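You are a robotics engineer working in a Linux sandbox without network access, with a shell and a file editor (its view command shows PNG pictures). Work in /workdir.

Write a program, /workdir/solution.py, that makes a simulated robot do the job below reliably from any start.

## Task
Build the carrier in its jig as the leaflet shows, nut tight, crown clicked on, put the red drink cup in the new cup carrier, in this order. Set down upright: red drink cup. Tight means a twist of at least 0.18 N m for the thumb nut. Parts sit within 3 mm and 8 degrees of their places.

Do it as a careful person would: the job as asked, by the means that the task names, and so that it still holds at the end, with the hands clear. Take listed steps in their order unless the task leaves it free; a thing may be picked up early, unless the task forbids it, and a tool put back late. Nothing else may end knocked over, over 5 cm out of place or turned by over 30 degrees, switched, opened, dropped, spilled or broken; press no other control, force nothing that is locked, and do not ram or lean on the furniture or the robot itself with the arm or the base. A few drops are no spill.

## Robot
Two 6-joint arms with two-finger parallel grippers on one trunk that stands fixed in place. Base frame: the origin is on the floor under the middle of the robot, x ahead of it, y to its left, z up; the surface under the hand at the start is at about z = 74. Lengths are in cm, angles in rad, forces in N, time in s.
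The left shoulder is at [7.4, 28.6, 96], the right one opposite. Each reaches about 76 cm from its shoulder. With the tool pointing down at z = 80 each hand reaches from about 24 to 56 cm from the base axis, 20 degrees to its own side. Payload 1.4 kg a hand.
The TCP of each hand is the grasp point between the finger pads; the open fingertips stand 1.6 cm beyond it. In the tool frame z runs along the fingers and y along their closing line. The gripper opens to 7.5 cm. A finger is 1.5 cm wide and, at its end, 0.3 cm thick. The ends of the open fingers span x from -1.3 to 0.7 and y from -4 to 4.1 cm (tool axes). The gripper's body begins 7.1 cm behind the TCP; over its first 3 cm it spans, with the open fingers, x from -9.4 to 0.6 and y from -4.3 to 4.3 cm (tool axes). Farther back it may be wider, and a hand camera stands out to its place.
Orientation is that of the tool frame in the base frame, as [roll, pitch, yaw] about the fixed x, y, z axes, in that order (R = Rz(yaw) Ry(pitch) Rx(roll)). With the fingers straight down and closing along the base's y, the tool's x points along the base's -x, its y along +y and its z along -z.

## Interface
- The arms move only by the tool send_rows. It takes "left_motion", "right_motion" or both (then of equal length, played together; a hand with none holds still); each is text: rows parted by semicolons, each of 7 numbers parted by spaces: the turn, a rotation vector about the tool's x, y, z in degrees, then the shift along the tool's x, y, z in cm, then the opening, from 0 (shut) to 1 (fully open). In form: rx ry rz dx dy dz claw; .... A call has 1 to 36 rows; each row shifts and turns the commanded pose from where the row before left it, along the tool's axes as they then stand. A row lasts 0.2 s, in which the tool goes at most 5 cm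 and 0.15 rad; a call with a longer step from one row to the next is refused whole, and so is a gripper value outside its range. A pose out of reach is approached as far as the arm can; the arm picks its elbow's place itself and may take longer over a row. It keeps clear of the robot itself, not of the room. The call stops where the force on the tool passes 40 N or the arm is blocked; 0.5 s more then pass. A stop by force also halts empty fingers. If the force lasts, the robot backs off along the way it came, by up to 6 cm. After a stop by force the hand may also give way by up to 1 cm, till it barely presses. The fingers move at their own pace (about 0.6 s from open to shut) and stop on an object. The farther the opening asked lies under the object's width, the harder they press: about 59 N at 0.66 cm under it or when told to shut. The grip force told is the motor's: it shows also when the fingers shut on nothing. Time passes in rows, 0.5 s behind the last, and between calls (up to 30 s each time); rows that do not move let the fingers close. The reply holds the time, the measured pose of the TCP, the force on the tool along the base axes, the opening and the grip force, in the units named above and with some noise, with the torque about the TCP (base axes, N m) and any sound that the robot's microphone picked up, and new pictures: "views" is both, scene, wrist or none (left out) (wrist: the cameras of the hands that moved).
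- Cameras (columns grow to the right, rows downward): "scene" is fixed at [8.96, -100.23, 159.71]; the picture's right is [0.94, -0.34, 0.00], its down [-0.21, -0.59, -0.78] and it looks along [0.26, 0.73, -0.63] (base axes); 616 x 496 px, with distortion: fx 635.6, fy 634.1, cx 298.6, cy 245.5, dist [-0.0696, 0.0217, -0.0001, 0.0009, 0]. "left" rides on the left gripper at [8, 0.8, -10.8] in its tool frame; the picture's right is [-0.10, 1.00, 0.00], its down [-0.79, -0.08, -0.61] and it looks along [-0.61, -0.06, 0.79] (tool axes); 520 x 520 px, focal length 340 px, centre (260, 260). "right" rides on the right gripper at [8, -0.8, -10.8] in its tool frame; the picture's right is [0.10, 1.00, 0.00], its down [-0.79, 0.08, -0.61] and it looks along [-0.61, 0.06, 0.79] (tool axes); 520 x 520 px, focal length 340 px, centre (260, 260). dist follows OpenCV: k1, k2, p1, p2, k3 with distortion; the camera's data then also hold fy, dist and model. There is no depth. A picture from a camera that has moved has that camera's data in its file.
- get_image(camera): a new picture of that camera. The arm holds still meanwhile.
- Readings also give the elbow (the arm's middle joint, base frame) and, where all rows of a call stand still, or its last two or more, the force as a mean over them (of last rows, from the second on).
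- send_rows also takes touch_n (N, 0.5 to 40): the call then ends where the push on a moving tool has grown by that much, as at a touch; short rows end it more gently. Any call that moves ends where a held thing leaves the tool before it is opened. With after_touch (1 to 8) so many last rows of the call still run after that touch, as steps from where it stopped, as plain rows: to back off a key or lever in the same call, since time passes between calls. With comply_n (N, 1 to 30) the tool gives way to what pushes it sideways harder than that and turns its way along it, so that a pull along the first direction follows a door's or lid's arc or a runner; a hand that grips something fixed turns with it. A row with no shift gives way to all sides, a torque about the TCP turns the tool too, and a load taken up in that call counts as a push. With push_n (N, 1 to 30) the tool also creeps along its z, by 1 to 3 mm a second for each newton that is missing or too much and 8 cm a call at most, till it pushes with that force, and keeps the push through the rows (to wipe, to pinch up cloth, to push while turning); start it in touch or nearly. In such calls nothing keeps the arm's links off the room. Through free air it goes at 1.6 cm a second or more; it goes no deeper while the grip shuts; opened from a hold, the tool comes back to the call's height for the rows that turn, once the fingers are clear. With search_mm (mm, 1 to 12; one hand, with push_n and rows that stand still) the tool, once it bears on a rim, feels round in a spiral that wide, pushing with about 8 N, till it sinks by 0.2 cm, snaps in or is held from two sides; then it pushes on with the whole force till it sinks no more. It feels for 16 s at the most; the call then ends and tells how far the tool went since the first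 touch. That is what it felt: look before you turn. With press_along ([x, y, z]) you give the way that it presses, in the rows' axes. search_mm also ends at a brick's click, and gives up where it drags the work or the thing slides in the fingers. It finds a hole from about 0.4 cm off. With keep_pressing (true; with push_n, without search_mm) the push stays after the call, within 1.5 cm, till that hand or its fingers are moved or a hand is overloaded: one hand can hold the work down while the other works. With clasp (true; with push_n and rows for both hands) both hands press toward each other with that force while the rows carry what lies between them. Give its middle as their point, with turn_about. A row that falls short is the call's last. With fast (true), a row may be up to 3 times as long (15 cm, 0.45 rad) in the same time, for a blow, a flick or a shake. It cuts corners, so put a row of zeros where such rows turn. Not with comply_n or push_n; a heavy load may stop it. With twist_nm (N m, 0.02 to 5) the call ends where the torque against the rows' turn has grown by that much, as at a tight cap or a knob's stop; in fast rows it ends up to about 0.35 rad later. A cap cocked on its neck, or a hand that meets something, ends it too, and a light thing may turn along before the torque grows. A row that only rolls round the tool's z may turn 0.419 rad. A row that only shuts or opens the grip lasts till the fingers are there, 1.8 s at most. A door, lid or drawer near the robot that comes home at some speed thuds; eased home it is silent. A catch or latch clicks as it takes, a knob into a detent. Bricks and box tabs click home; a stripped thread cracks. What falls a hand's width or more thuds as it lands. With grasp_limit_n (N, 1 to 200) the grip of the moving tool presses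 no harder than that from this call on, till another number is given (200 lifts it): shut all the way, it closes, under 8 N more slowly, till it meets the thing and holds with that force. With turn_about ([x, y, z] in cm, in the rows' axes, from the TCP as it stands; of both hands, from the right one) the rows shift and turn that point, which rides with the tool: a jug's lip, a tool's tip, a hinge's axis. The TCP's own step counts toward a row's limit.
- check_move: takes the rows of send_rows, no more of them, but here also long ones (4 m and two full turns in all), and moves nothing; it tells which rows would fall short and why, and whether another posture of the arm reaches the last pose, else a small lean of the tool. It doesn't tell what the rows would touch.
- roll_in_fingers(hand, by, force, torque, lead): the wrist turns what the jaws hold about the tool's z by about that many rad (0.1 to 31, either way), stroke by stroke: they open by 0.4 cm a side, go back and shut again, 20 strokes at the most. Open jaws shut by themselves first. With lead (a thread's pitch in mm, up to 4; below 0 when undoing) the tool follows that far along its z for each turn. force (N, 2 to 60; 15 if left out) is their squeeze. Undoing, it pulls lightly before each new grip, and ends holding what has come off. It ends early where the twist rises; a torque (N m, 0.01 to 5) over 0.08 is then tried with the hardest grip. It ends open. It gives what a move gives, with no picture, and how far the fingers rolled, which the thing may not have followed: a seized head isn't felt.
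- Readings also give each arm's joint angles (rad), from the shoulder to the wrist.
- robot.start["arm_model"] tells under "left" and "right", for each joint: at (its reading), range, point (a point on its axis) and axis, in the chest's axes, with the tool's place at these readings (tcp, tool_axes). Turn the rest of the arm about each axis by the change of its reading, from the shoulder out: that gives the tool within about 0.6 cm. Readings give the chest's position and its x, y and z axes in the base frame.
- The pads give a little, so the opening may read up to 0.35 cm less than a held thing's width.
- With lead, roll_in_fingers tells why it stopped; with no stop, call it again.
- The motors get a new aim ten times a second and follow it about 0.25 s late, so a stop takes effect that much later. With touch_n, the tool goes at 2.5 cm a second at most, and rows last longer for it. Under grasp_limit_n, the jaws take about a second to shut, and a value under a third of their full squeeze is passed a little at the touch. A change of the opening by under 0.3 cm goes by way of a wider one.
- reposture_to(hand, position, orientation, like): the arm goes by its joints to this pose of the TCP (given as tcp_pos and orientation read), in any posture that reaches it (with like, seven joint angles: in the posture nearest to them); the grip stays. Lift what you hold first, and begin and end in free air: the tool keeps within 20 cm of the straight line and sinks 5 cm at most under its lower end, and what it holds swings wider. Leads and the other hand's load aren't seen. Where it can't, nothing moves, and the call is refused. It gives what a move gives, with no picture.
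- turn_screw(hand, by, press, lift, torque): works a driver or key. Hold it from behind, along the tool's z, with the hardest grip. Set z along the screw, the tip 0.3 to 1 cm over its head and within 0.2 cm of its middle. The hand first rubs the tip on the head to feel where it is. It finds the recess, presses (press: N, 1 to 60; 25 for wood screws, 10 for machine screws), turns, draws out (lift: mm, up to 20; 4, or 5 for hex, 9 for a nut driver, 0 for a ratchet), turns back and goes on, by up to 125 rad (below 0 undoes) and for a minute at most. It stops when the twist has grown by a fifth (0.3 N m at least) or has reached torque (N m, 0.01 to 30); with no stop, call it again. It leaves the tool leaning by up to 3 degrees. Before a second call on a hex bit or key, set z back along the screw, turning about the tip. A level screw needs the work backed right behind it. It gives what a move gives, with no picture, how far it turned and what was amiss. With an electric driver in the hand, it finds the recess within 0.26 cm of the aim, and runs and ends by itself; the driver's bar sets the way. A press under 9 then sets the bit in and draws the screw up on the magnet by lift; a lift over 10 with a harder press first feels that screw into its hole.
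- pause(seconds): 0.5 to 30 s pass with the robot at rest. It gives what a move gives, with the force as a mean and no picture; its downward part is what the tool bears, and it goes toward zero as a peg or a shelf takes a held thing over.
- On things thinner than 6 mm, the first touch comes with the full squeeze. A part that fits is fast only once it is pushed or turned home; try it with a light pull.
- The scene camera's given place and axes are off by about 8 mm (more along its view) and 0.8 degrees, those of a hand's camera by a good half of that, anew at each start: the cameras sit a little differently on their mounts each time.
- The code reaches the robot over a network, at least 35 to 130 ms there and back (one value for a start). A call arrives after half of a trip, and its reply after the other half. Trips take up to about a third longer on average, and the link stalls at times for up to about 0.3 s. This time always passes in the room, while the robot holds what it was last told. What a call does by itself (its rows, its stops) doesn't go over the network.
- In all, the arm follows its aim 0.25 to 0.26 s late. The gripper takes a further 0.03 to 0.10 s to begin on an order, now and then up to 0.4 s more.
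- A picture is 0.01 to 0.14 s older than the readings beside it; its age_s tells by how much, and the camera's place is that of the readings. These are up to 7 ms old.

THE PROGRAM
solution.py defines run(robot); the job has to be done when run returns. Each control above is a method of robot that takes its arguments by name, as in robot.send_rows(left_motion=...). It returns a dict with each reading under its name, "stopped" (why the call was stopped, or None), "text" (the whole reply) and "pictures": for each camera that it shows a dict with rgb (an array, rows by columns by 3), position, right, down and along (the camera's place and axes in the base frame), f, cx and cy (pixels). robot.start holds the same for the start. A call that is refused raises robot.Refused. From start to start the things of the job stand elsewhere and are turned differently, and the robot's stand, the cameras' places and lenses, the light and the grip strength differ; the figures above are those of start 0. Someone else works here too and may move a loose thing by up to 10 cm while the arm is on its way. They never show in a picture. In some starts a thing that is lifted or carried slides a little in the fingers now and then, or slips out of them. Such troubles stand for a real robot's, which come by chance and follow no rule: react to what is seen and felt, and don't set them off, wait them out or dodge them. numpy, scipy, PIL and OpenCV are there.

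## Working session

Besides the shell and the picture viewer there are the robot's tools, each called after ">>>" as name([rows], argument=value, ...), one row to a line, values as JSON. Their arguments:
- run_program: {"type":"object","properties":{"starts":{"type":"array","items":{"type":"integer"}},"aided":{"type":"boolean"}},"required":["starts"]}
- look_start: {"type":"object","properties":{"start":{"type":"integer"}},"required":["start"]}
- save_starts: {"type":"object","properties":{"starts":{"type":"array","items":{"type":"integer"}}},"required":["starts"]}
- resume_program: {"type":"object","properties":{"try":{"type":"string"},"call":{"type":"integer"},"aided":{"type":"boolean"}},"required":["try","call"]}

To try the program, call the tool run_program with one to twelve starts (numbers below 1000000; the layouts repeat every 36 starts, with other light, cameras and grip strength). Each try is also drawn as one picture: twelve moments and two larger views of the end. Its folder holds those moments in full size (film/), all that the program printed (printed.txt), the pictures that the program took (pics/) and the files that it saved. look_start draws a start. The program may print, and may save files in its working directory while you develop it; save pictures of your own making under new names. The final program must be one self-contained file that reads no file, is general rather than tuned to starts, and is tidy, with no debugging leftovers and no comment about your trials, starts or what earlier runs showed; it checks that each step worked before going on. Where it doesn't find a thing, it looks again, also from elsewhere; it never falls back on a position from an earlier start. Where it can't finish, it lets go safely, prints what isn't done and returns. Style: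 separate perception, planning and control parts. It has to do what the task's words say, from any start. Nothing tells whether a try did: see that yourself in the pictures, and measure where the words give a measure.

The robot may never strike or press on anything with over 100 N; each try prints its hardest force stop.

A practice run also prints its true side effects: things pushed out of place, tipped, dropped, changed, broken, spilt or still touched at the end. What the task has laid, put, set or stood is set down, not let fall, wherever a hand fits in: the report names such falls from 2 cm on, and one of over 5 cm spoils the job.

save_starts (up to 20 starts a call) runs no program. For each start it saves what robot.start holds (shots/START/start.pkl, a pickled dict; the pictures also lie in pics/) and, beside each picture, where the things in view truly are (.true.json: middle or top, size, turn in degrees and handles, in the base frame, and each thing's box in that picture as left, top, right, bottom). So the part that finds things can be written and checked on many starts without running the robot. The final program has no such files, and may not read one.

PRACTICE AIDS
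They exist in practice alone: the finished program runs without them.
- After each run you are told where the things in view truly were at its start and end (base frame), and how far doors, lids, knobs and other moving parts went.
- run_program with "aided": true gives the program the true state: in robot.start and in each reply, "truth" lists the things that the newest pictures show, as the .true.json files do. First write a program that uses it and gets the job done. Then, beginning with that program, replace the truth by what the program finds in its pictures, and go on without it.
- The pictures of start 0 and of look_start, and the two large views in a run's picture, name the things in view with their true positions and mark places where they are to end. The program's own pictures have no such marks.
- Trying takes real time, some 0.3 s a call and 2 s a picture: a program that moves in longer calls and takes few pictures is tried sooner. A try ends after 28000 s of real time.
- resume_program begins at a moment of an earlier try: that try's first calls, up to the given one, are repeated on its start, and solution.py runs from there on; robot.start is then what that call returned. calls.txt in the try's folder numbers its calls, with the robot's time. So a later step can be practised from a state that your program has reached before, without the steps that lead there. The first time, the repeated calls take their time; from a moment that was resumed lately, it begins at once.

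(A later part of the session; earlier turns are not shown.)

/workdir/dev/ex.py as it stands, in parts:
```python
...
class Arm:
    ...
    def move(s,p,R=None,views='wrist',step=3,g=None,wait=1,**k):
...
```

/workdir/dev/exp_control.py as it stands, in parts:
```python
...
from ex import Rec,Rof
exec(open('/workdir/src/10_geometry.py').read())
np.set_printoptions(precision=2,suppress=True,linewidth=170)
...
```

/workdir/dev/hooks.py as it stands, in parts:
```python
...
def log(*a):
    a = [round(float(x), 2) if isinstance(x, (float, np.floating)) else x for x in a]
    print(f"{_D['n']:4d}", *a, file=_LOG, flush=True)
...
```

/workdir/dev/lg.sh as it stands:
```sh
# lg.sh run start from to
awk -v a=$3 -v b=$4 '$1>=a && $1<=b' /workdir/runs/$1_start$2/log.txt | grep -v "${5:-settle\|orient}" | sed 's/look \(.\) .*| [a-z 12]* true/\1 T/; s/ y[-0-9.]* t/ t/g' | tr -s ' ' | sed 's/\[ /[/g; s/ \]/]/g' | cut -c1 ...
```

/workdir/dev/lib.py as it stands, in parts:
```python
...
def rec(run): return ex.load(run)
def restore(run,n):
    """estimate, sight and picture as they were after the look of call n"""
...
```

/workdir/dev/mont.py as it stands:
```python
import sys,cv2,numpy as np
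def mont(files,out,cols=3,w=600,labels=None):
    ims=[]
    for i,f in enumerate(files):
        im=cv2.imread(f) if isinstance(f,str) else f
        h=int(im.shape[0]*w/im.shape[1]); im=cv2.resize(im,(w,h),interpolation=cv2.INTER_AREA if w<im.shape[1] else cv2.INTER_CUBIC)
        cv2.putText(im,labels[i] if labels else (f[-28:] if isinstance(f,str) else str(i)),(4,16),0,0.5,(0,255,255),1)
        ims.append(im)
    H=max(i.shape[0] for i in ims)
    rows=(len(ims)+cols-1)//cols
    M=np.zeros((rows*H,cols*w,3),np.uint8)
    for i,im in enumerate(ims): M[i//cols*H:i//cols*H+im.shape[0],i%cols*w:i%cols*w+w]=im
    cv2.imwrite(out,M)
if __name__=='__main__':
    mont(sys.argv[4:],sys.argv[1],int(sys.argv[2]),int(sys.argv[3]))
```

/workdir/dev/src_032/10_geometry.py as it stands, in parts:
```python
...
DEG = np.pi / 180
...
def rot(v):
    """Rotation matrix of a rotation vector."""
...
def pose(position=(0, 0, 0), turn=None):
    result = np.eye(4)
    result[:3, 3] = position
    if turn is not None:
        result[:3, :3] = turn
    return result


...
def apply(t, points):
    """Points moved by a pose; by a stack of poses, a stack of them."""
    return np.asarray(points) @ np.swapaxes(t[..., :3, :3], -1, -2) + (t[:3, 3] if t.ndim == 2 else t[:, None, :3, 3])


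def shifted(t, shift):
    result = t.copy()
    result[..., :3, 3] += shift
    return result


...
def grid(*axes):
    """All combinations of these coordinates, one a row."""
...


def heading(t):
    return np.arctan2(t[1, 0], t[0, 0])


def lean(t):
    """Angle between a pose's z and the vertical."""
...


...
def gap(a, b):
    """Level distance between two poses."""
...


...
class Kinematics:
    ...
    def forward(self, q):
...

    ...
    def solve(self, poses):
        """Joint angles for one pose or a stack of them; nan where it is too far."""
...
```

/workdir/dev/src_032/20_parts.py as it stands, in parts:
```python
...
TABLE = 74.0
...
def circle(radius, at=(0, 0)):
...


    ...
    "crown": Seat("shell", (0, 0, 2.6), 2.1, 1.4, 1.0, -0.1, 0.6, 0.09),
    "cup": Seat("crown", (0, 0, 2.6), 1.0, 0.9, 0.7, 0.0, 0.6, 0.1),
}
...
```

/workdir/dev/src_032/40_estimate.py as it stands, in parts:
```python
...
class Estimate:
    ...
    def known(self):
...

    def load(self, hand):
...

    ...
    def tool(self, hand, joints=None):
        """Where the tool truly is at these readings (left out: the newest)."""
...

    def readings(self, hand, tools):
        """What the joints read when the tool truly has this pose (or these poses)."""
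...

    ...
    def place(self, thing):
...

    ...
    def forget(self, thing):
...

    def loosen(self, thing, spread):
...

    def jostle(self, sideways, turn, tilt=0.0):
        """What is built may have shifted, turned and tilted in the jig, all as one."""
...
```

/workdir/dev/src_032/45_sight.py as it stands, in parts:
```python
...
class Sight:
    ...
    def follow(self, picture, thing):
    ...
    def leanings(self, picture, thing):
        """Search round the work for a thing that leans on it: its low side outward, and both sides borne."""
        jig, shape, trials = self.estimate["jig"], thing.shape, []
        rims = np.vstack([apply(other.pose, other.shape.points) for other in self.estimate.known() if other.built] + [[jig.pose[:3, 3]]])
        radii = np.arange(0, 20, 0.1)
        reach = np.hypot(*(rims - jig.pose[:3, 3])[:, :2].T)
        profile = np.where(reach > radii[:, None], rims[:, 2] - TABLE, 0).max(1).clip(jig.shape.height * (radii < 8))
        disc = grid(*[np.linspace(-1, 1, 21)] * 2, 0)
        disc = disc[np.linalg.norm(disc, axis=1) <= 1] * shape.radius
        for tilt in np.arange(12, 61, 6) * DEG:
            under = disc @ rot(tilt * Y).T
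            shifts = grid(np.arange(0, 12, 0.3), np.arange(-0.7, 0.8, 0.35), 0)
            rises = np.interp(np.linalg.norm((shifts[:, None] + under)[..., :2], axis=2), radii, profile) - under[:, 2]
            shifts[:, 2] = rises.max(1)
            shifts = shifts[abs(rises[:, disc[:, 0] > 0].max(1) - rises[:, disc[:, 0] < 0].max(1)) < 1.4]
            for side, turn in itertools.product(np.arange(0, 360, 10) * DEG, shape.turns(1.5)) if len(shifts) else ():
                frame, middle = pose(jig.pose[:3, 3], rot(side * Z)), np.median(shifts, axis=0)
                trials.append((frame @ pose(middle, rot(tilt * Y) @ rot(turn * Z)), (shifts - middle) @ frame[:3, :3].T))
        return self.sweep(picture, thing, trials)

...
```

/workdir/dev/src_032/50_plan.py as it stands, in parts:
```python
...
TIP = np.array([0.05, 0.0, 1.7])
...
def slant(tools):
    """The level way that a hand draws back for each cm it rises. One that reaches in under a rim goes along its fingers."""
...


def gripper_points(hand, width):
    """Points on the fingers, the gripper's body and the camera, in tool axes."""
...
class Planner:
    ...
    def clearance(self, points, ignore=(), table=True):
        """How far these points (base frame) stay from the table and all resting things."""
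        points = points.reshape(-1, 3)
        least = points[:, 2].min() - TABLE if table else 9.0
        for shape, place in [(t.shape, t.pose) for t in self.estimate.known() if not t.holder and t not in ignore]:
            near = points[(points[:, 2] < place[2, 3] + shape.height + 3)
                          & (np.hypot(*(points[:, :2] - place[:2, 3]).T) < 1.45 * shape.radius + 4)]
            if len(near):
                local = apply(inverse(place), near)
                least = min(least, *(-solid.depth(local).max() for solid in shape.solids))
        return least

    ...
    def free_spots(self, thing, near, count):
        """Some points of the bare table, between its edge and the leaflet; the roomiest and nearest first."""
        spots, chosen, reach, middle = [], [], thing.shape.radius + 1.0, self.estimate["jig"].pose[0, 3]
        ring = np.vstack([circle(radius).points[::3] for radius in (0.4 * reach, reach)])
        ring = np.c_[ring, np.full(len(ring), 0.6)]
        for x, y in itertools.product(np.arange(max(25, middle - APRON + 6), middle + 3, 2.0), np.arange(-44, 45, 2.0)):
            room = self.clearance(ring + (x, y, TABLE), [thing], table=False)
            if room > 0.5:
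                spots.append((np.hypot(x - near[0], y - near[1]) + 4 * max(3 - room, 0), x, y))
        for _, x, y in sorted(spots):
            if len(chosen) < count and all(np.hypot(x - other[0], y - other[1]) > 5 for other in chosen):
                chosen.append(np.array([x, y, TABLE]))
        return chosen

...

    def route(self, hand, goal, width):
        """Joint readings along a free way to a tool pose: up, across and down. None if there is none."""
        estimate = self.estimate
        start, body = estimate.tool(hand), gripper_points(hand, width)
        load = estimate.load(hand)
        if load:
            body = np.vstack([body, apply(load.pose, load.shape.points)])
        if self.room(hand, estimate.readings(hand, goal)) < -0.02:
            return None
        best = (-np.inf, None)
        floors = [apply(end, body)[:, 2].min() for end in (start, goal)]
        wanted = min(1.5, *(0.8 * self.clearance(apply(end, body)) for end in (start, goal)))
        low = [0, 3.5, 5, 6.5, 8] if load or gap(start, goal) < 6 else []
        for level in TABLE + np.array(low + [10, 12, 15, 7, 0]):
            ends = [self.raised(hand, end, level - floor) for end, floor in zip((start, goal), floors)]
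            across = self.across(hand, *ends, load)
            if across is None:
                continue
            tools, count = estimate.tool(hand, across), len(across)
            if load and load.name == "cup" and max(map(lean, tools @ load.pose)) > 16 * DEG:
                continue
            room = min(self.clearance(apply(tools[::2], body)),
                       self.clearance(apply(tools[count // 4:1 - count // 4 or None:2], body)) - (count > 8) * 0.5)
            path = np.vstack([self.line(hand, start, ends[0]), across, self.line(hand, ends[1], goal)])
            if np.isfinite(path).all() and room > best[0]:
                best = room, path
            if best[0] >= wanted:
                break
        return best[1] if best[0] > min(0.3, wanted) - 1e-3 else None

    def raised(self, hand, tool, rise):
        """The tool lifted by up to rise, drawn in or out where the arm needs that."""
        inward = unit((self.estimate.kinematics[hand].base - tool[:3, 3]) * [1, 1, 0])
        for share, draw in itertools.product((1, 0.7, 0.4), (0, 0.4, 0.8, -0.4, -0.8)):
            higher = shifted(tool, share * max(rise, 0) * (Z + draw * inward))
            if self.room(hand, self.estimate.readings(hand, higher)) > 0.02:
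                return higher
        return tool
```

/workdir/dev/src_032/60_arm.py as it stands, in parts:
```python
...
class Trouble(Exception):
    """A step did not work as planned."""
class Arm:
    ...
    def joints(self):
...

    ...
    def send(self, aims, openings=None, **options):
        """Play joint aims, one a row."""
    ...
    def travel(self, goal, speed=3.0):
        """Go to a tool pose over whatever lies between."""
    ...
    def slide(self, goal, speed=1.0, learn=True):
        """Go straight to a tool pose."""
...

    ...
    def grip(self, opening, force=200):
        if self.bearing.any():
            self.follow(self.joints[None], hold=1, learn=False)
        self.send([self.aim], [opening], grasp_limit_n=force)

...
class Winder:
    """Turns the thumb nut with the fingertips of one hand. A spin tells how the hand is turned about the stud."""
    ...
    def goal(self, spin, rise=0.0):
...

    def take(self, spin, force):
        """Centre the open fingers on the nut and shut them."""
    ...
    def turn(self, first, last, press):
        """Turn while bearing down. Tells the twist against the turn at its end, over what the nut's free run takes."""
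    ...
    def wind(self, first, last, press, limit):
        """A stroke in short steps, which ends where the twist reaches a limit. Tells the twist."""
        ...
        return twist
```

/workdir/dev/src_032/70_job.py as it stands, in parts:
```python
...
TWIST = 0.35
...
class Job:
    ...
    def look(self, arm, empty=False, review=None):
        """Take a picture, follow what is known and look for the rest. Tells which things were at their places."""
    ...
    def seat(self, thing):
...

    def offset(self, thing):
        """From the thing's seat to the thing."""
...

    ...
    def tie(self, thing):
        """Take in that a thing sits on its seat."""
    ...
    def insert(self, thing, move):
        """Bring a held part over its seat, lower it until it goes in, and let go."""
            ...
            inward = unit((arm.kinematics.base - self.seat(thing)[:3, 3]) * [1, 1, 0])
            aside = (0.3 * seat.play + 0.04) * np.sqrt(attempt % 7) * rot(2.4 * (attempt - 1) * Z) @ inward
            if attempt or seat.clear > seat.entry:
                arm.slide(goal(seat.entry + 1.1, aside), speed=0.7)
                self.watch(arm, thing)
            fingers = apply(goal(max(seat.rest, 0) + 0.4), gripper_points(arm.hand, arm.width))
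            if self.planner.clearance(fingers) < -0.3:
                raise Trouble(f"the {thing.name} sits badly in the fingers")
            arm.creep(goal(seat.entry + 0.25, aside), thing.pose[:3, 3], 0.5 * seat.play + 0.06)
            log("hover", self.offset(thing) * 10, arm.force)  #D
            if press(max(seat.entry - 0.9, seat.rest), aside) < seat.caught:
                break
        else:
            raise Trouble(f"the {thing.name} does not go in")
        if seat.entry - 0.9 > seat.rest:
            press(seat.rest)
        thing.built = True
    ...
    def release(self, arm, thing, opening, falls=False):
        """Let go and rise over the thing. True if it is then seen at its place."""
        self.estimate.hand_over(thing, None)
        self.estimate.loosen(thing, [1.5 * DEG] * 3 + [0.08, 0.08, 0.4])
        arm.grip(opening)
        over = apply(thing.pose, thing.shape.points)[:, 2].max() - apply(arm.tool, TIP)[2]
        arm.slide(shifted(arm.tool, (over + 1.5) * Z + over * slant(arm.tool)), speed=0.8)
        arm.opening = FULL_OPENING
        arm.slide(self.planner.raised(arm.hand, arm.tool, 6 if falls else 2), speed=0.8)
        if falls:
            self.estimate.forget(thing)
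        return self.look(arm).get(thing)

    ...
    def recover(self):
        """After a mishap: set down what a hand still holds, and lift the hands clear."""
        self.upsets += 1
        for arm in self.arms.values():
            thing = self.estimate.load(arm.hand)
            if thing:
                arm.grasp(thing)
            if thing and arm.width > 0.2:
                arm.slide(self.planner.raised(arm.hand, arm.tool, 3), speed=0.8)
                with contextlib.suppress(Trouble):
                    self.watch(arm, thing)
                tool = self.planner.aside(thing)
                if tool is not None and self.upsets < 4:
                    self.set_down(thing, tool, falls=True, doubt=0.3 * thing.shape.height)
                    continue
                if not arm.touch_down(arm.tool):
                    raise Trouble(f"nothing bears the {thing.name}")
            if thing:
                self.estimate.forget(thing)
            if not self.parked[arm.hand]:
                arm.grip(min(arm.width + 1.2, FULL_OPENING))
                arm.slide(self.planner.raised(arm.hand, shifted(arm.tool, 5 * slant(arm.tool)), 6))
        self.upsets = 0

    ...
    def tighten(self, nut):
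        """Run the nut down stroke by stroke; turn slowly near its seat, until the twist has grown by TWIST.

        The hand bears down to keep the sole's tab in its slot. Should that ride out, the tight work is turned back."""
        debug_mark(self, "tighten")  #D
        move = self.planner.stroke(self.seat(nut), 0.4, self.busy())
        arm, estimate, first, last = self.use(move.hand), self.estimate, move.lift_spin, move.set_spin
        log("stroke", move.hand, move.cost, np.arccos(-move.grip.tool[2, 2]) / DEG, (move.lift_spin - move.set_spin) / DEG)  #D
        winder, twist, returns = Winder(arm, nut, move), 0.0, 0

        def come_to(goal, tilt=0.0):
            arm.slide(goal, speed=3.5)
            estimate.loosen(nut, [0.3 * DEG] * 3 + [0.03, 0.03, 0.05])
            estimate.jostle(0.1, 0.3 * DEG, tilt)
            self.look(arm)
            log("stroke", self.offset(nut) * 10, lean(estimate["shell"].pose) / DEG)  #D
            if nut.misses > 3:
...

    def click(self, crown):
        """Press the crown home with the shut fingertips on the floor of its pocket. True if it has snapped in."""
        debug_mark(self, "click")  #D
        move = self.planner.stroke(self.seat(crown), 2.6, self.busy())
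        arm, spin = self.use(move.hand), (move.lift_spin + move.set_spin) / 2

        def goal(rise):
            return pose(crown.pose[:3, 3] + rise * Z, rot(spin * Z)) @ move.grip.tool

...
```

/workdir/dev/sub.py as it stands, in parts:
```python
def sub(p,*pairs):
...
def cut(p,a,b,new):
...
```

```bash
cd /workdir/dev; cat > t_route.py <<'E'
from lib import *
run,n=sys.argv[1],int(sys.argv[2])
E,S,pic,d=restore(run,n); P=Planner(E); L=rec(run)
st=pickle.load(open(f'/workdir/runs/{run}/ov/{n:04d}.pkl','rb'))
h='left' if 'left_motion' in L[n+1][1] else 'right'; K=E.kinematics[h]; A=st['arm '+h]
T=K.forward(A['aim']); load=E.load(h); i=0; q0=E.joints[h].copy()
body=gripper_points(h,6.5)
print('lag',A['lag'][1]/DEG,A['lag'][-1]/DEG)
for k in range(n+1,n+4):
    kw=L[k][1]
    if kw.get('views'): break
    for row in kw[h+'_motion'].split(';'):
        v=np.array(row.split(),float); T=T@pose(v[3:6],rot(v[:3]*DEG)); q=K.solve(T); i+=1
        q0=np.clip(q0,q-A['lag'][1],q+A['lag'][-1]); t=E.tool(h,q0)
        if i%3==1:
            low=apply(t@load.pose,load.shape.points) if load else apply(t,body)
            print(k,i,apply(t,TIP),f"low {low[:,2].min():.1f} load {P.clearance(low,table=False):.1f} hand {P.clearance(apply(t,body),table=False):.1f}",q0)
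print(np.array(L[k-1][2][h+'_joint angles'])[[0,1,3,4,5,6]],(np.array(L[k-1][2][h+'_joint angles'])[[0,1,3,4,5,6]]-q0)/DEG)
print({t.name:t.pose[:3,3] for t in E.known() if t.name in('crown','shell','jig')})
E
bash lg.sh 032 32 34 42;  python3 t_route.py 032_start32 38; bash lg.sh 032 24 75 80; python3 t_route.py 032_start24 77; bash lg.sh 032 24 91 96;  python3 t_route.py 032_start24 93
```

```text
 34 l T [6.8 32.6 3.7] t0 est [7.01 32.7 3.77] t0.1
 34 before grip [3.67 0.24 -0.06] [-2.5 0.2 5.9]
 35 gripped 2.12 [-1.9 -0.8 6.7]
 36 l T [6.9 32.6 3.7] t0 est [7.06 32.71 3.8] t0.3
 38 l T [5.9 32.4 4.] t3 est [6.11 32.58 4.08] t2.4
 40 l T [0.8 0. 7.4] t1 est [0.7 0.08 7.44] t0.8
 42 l T [1. -0.2 5.7] t0 est [0.92 -0.11 5.77] t0.2
 42 ===== over sole clock 90 real 116
lag [ 0.43  2.09 -0.27  1.41  0.88  1.03] [0.47 1.   0.99 0.57 0.88 0.93]
39 1 [61.1  37.61 77.63] low 76.9 load 1.7 hand 2.2 [-0.14  1.16  0.79  0.88  1.5  -0.16]
39 4 [61.2  36.69 81.24] low 80.5 load 2.5 hand 3.8 [-0.12  1.14  0.69  1.    1.5  -0.14]
39 7 [61.5  31.05 81.21] low 80.5 load 1.4 hand 1.9 [-0.02  1.11  0.75  0.96  1.55 -0.03]
39 10 [61.18 24.37 81.17] low 80.5 load 1.3 hand 1.8 [0.11 1.09 0.79 0.93 1.6  0.1 ]
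39 13 [60.04 17.45 81.06] low 80.4 load 1.2 hand 1.7 [0.24 1.09 0.8  0.92 1.66 0.23]
39 16 [58.35 11.28 81.09] low 80.5 load 2.8 hand 3.9 [0.36 1.09 0.79 0.93 1.71 0.36]
39 19 [56.46  6.37 81.06] low 80.5 load 9.0 hand 9.0 [0.46 1.11 0.76 0.95 1.76 0.46]
39 22 [55.85  5.01 80.19] low 79.6 load 9.0 hand 9.0 [0.49 1.12 0.77 0.93 1.77 0.49]
[0.49 1.12 0.78 0.93 1.76 0.48] [ 0.11  0.32  0.67  0.1  -0.14 -0.07]
{'jig': array([55.43,  4.97, 73.99]), 'shell': array([61.68, 23.84, 75.18]), 'crown': array([ 61.93, -21.91,  75.2 ])}
 77 l T [0.8 0. 3.8] t0 est [0.78 0.02 3.79] t0.3
 77 seated? sole [-0.37 0.18 0.43] 0.29 0.05
 77 ===== ballast clock 134 real 168
 77 seated? ballast [-18.51 346.76 -7.78] 0.9 19.91
 77 seated? ballast [-18.51 346.76 -7.78] 0.9 19.91
 77 relay left [40.7 12. 74.] 7.04 None
 79 l T [-2.2 34.4 1.7] t0 est [-2.29 34.59 1.68] t0.3
lag [0.39 1.39 0.56 0.69 0.73 0.63] [0.42 2.74 0.77 1.39 0.64 0.73]
78 1 [55.67  5.53 84.26] low 84.0 load 9.0 hand 9.0 [0.49 0.91 1.03 0.77 1.79 0.45]
78 4 [56.7   9.89 84.2 ] low 83.9 load 9.0 hand 9.0 [0.4  0.92 1.   0.84 1.76 0.51]
78 7 [57.47 16.37 84.16] low 83.8 load 9.0 hand 9.0 [0.26 0.93 0.96 0.94 1.73 0.6 ]
78 10 [57.3  24.12 84.12] low 83.8 load 9.0 hand 9.0 [0.1  0.95 0.91 1.05 1.69 0.71]
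78 13 [55.99 31.6  84.09] low 83.8 load 9.0 hand 9.0 [-0.07  0.97  0.87  1.16  1.65  0.82]
78 16 [54.08 37.55 84.08] low 84.0 load 9.0 hand 9.0 [-0.22  0.99  0.85  1.24  1.61  0.91]
78 19 [53.25 39.58 83.41] low 83.3 load 9.0 hand 9.0 [-0.27  0.99  0.86  1.25  1.6   0.95]
[-0.27  0.99  0.91  1.19  1.6   0.94] [-0.2  -0.23 -0.22 -0.2   0.14 -0.22]
{'jig': array([55.2 ,  4.89, 74.01]), 'shell': array([60.18, 22.51, 75.19]), 'crown': array([ 54.47, -14.24,  75.2 ])}
 91 l T [-2.2 34.4 1.7] t0 est [-2.28 34.6 1.67] t0.2
 93 l T [-2.5 34.3 3.2] t1 est [-2.59 34.4 3.29] t1.0
 95 l T [-14.6 7.2 2.6] t1 est [-14.58 7.22 2.61] t0.6
lag [0.66 1.65 0.8  1.01 0.73 0.66] [0.3  3.06 1.23 1.14 0.81 0.74]
94 1 [52.6  38.94 76.93] low 76.8 load 1.6 hand 1.7 [-0.25  1.04  1.03  1.06  1.61  0.95]
94 4 [52.55 35.32 76.91] low 76.8 load 1.6 hand 1.6 [-0.18  1.    1.12  1.02  1.61  1.06]
94 7 [51.69 29.45 76.83] low 76.7 load 1.5 hand 1.5 [-0.06  0.92  1.27  0.95  1.61  1.24]
94 10 [49.48 23.02 76.69] low 76.6 load 1.4 hand 1.0 [0.08 0.83 1.45 0.87 1.62 1.46]
94 13 [46.22 17.56 76.48] low 76.4 load 1.2 hand 1.8 [0.22 0.74 1.62 0.8  1.62 1.67]
94 16 [42.82 13.83 76.27] low 76.2 load 0.3 hand 2.2 [0.33 0.66 1.77 0.73 1.62 1.85]
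94 19 [40.64 12.05 76.12] low 76.0 load 0.1 hand 1.5 [0.4  0.62 1.85 0.7  1.62 1.95]
[0.4  0.62 1.85 0.7  1.62 1.95] [ 0.28 -0.21  0.13  0.3   0.44 -0.28]
{'jig': array([55.2 ,  4.89, 74.01]), 'shell': array([60.18, 22.51, 75.19]), 'crown': array([ 54.48, -14.24,  75.2 ])}
```

```bash
cd /workdir; python3 - <<'E'
import sys; sys.path.insert(0,'dev')
from sub import *
P,J,A='src/50_plan.py','src/70_job.py','src/60_arm.py'
# --- routes
cut(P,'    def route(self, hand, goal, width):','    def raised(','''    def route(self, hand, goal, width):
        """Joint readings along a free way to a tool pose: up, across and down. None if there is none.

        The arm sags on its way and things may have been moved, so all but short hops go high over everything."""
        estimate = self.estimate
        start, body, load = estimate.tool(hand), gripper_points(hand, width), estimate.load(hand)
        if load:
            body = np.vstack([body, apply(load.pose, load.shape.points)])
        if self.room(hand, estimate.readings(hand, goal)) < -0.02:
            return None
        floors = [apply(end, body)[:, 2].min() for end in (start, goal)]
        cramped = min(1.5, *(0.8 * self.clearance(apply(end, body)) for end in (start, goal)))
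        cup, best = load is not None and load.name == "cup", (-np.inf, None)
        if gap(start, goal) < 6:
            wanted, levels = cramped, (0, 3.5, 5, 6.5, 8, 10, 12, 15)
        else:
            wanted, levels = 2.5 + 1.5 * cup, (8 if load else 10, 10, 12, 15, 6.5, 5, 0)
        for level in levels:
            ends = [self.raised(hand, end, TABLE + level - floor) for end, floor in zip((start, goal), floors)]
            across = self.across(hand, *ends, load)
            if across is None:
                continue
            tools, count = estimate.tool(hand, across), len(across)
            if cup and max(map(lean, tools @ load.pose)) > 16 * DEG:
                continue
            room = self.clearance(apply(tools[::2], body))
            room = min(room, (room + self.clearance(apply(tools[count // 4:1 - count // 4 or None:2], body))) / 2)
            path = np.vstack([self.line(hand, start, ends[0]), across, self.line(hand, ends[1], goal)])
            if np.isfinite(path).all() and room > best[0] + 0.05:
                best = room, path
            if best[0] >= wanted - 1e-3:
                break
        log("   route", round(best[0], 1), wanted, level)  #D
        return best[1] if best[0] > min(0.3, cramped) - 1e-3 else None

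''')
sub(P,'''            room = self.clearance(apply(tools[::2], body))
            room = min(room, (room + self.clearance(apply(tools[count // 4:1 - count // 4 or None:2], body))) / 2)
''','''            room = self.clearance(apply(tools[::2], body))
''','tools, count = estimate.tool(hand, across), len(across)','tools = estimate.tool(hand, across)',
'''near = points[(points[:, 2] < place[2, 3] + shape.height + 3)''','''near = points[(points[:, 2] < place[2, 3] + shape.height + 4.5)''',
'''        ring = np.vstack([circle(radius).points[::3] for radius in (0.4 * reach, reach)])
        ring = np.c_[ring, np.full(len(ring), 0.6)]
''','''        patch = disc(reach, 0.8) + 0.6 * Z
''','self.clearance(ring + (x, y, TABLE)','self.clearance(patch + (x, y, TABLE)')
sub('src/10_geometry.py','''def heading(t):''','''def disc(radius, step):
    """Points that fill a level circle round the origin."""
    line = np.linspace(-radius, radius, 2 * int(np.ceil(radius / step)) + 1)
    points = grid(line, line, 0)
    return points[np.linalg.norm(points, axis=1) < 1.001 * radius]


def heading(t):''')
sub('src/45_sight.py','''        disc = grid(*[np.linspace(-1, 1, 21)] * 2, 0)
        disc = disc[np.linalg.norm(disc, axis=1) <= 1] * shape.radius
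''','''        foot = disc(shape.radius, 0.5)
''','under = disc @','under = foot @','rises[:, disc[:, 0] > 0].max(1) - rises[:, disc[:, 0] < 0]','rises[:, foot[:, 0] > 0].max(1) - rises[:, foot[:, 0] < 0]')
# --- drawing back
sub(P,'''    def raised(self, hand, tool, rise):''','''    def drawn_back(self, hand, tool, rise):
        """The tool drawn off what it has let go, by up to rise."""
        for share in (1, 0.7, 0.4):
            back = shifted(tool, share * rise * (Z + slant(tool)))
            if self.room(hand, self.estimate.readings(hand, back)) > 0.02:
                return back
        return self.raised(hand, tool, rise)

    def raised(self, hand, tool, rise):''')
sub(J,'arm.slide(shifted(arm.tool, (over + 1.5) * Z + over * slant(arm.tool)), speed=0.8)','arm.slide(shifted(arm.tool, (over + 1.5) * (Z + slant(arm.tool))), speed=0.8)',
'arm.slide(self.planner.raised(arm.hand, shifted(arm.tool, 5 * slant(arm.tool)), 6))','arm.slide(self.planner.drawn_back(arm.hand, arm.tool, 6.5))')
sub('src/20_parts.py','1.0, 0.9, 0.7, 0.0, 0.6, 0.1),','1.0, 0.9, 0.7, 0.0, 0.6, 0.4),')
sub(J,'thing.pose[:3, 3], 0.5 * seat.play + 0.06)','thing.pose[:3, 3], min(0.5 * seat.play + 0.06, 0.16))')
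# --- easing off
sub(A,'''        if self.bearing.any():
            self.follow(self.joints[None], hold=1, learn=False)
''','''        """Move the fingers. A hand that bears down first goes slack where it is."""
        if self.bearing.any():
            self.bearing = np.zeros(6)
            self.send([self.joints] * 2)
''')
cut(J,'        winder, twist, returns = Winder','    def click(','''        winder, twist, returns, sole = Winder(arm, nut, move), 0.0, 0, estimate["sole"]

        def come_to(goal, shove=0.0):
            arm.slide(goal, speed=0.4 if shove else 3.5, learn=not shove)
            estimate.loosen(nut, [0.3 * DEG] * 3 + [0.03, 0.03, 0.05])
            estimate.jostle(0.1 + shove, 0.3 * DEG, 1.2 * DEG)
            self.look(arm)
            log("stroke", self.offset(nut) * 10, lean(estimate["shell"].pose) / DEG, self.offset(sole) * 10)  #D
            if nut.misses > 3:
                estimate.forget(nut)
                raise Trouble("the nut is not on the stud")
            return self.offset(nut)[2]

        arm.opening = move.grip.approach
        arm.travel(winder.goal(first, 2.5))
        self.look(arm)
        for _ in range(64):
            height, tight = come_to(winder.goal(first)), twist >= TWIST
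            tilted, astray = lean(estimate["shell"].pose) > 1.2 * DEG, self.offset(sole) * [1, 1, 0]
            if tight and (not tilted or returns > 3):
                self.tie(sole)
                return come_to(shifted(arm.tool, 3.5 * Z)) < 0.3 and not nut.misses
            if tight:
                come_to(winder.goal(last))
            near = height < 0.2 or (height < 0.35 and twist > 0.12)
            winder.take(last if tight else first, 200 if tight or near else 20)
            if np.linalg.norm(astray) > (0.2 if tilted else 0.4):
                come_to(shifted(arm.tool, -astray), np.linalg.norm(astray))
            if tight:
                winder.wind(last, first, 4, 0.7 * TWIST)
                twist, returns = 0.0, returns + 1
            elif near:
                twist = winder.wind(first, last, 10, TWIST)
            else:
                twist = min(winder.run(first, last, 10), 0.9 * TWIST)
                if twist > 0.15 and height > 0.35:
                    winder.turn(last, first, 4)
            arm.grip(move.grip.release)
        raise Trouble("the nut does not get tight")

''')
sub(J,'''The hand bears down to keep the sole's tab in its slot. Should that ride out, the tight work is turned back."""''','''The hand bears down to keep the sole in the jig. Work that has climbed out even so is shoved or turned back."""''')
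E
sed -n '/def any_grip/,/def free_spots/p' src/50_plan.py >/dev/null; grep -n "any_grip" src/*
```

```text
src/50_plan.py:145:    def any_grip(self, thing):
src/70_job.py:342:            move = self.planner.any_grip(thing)
```

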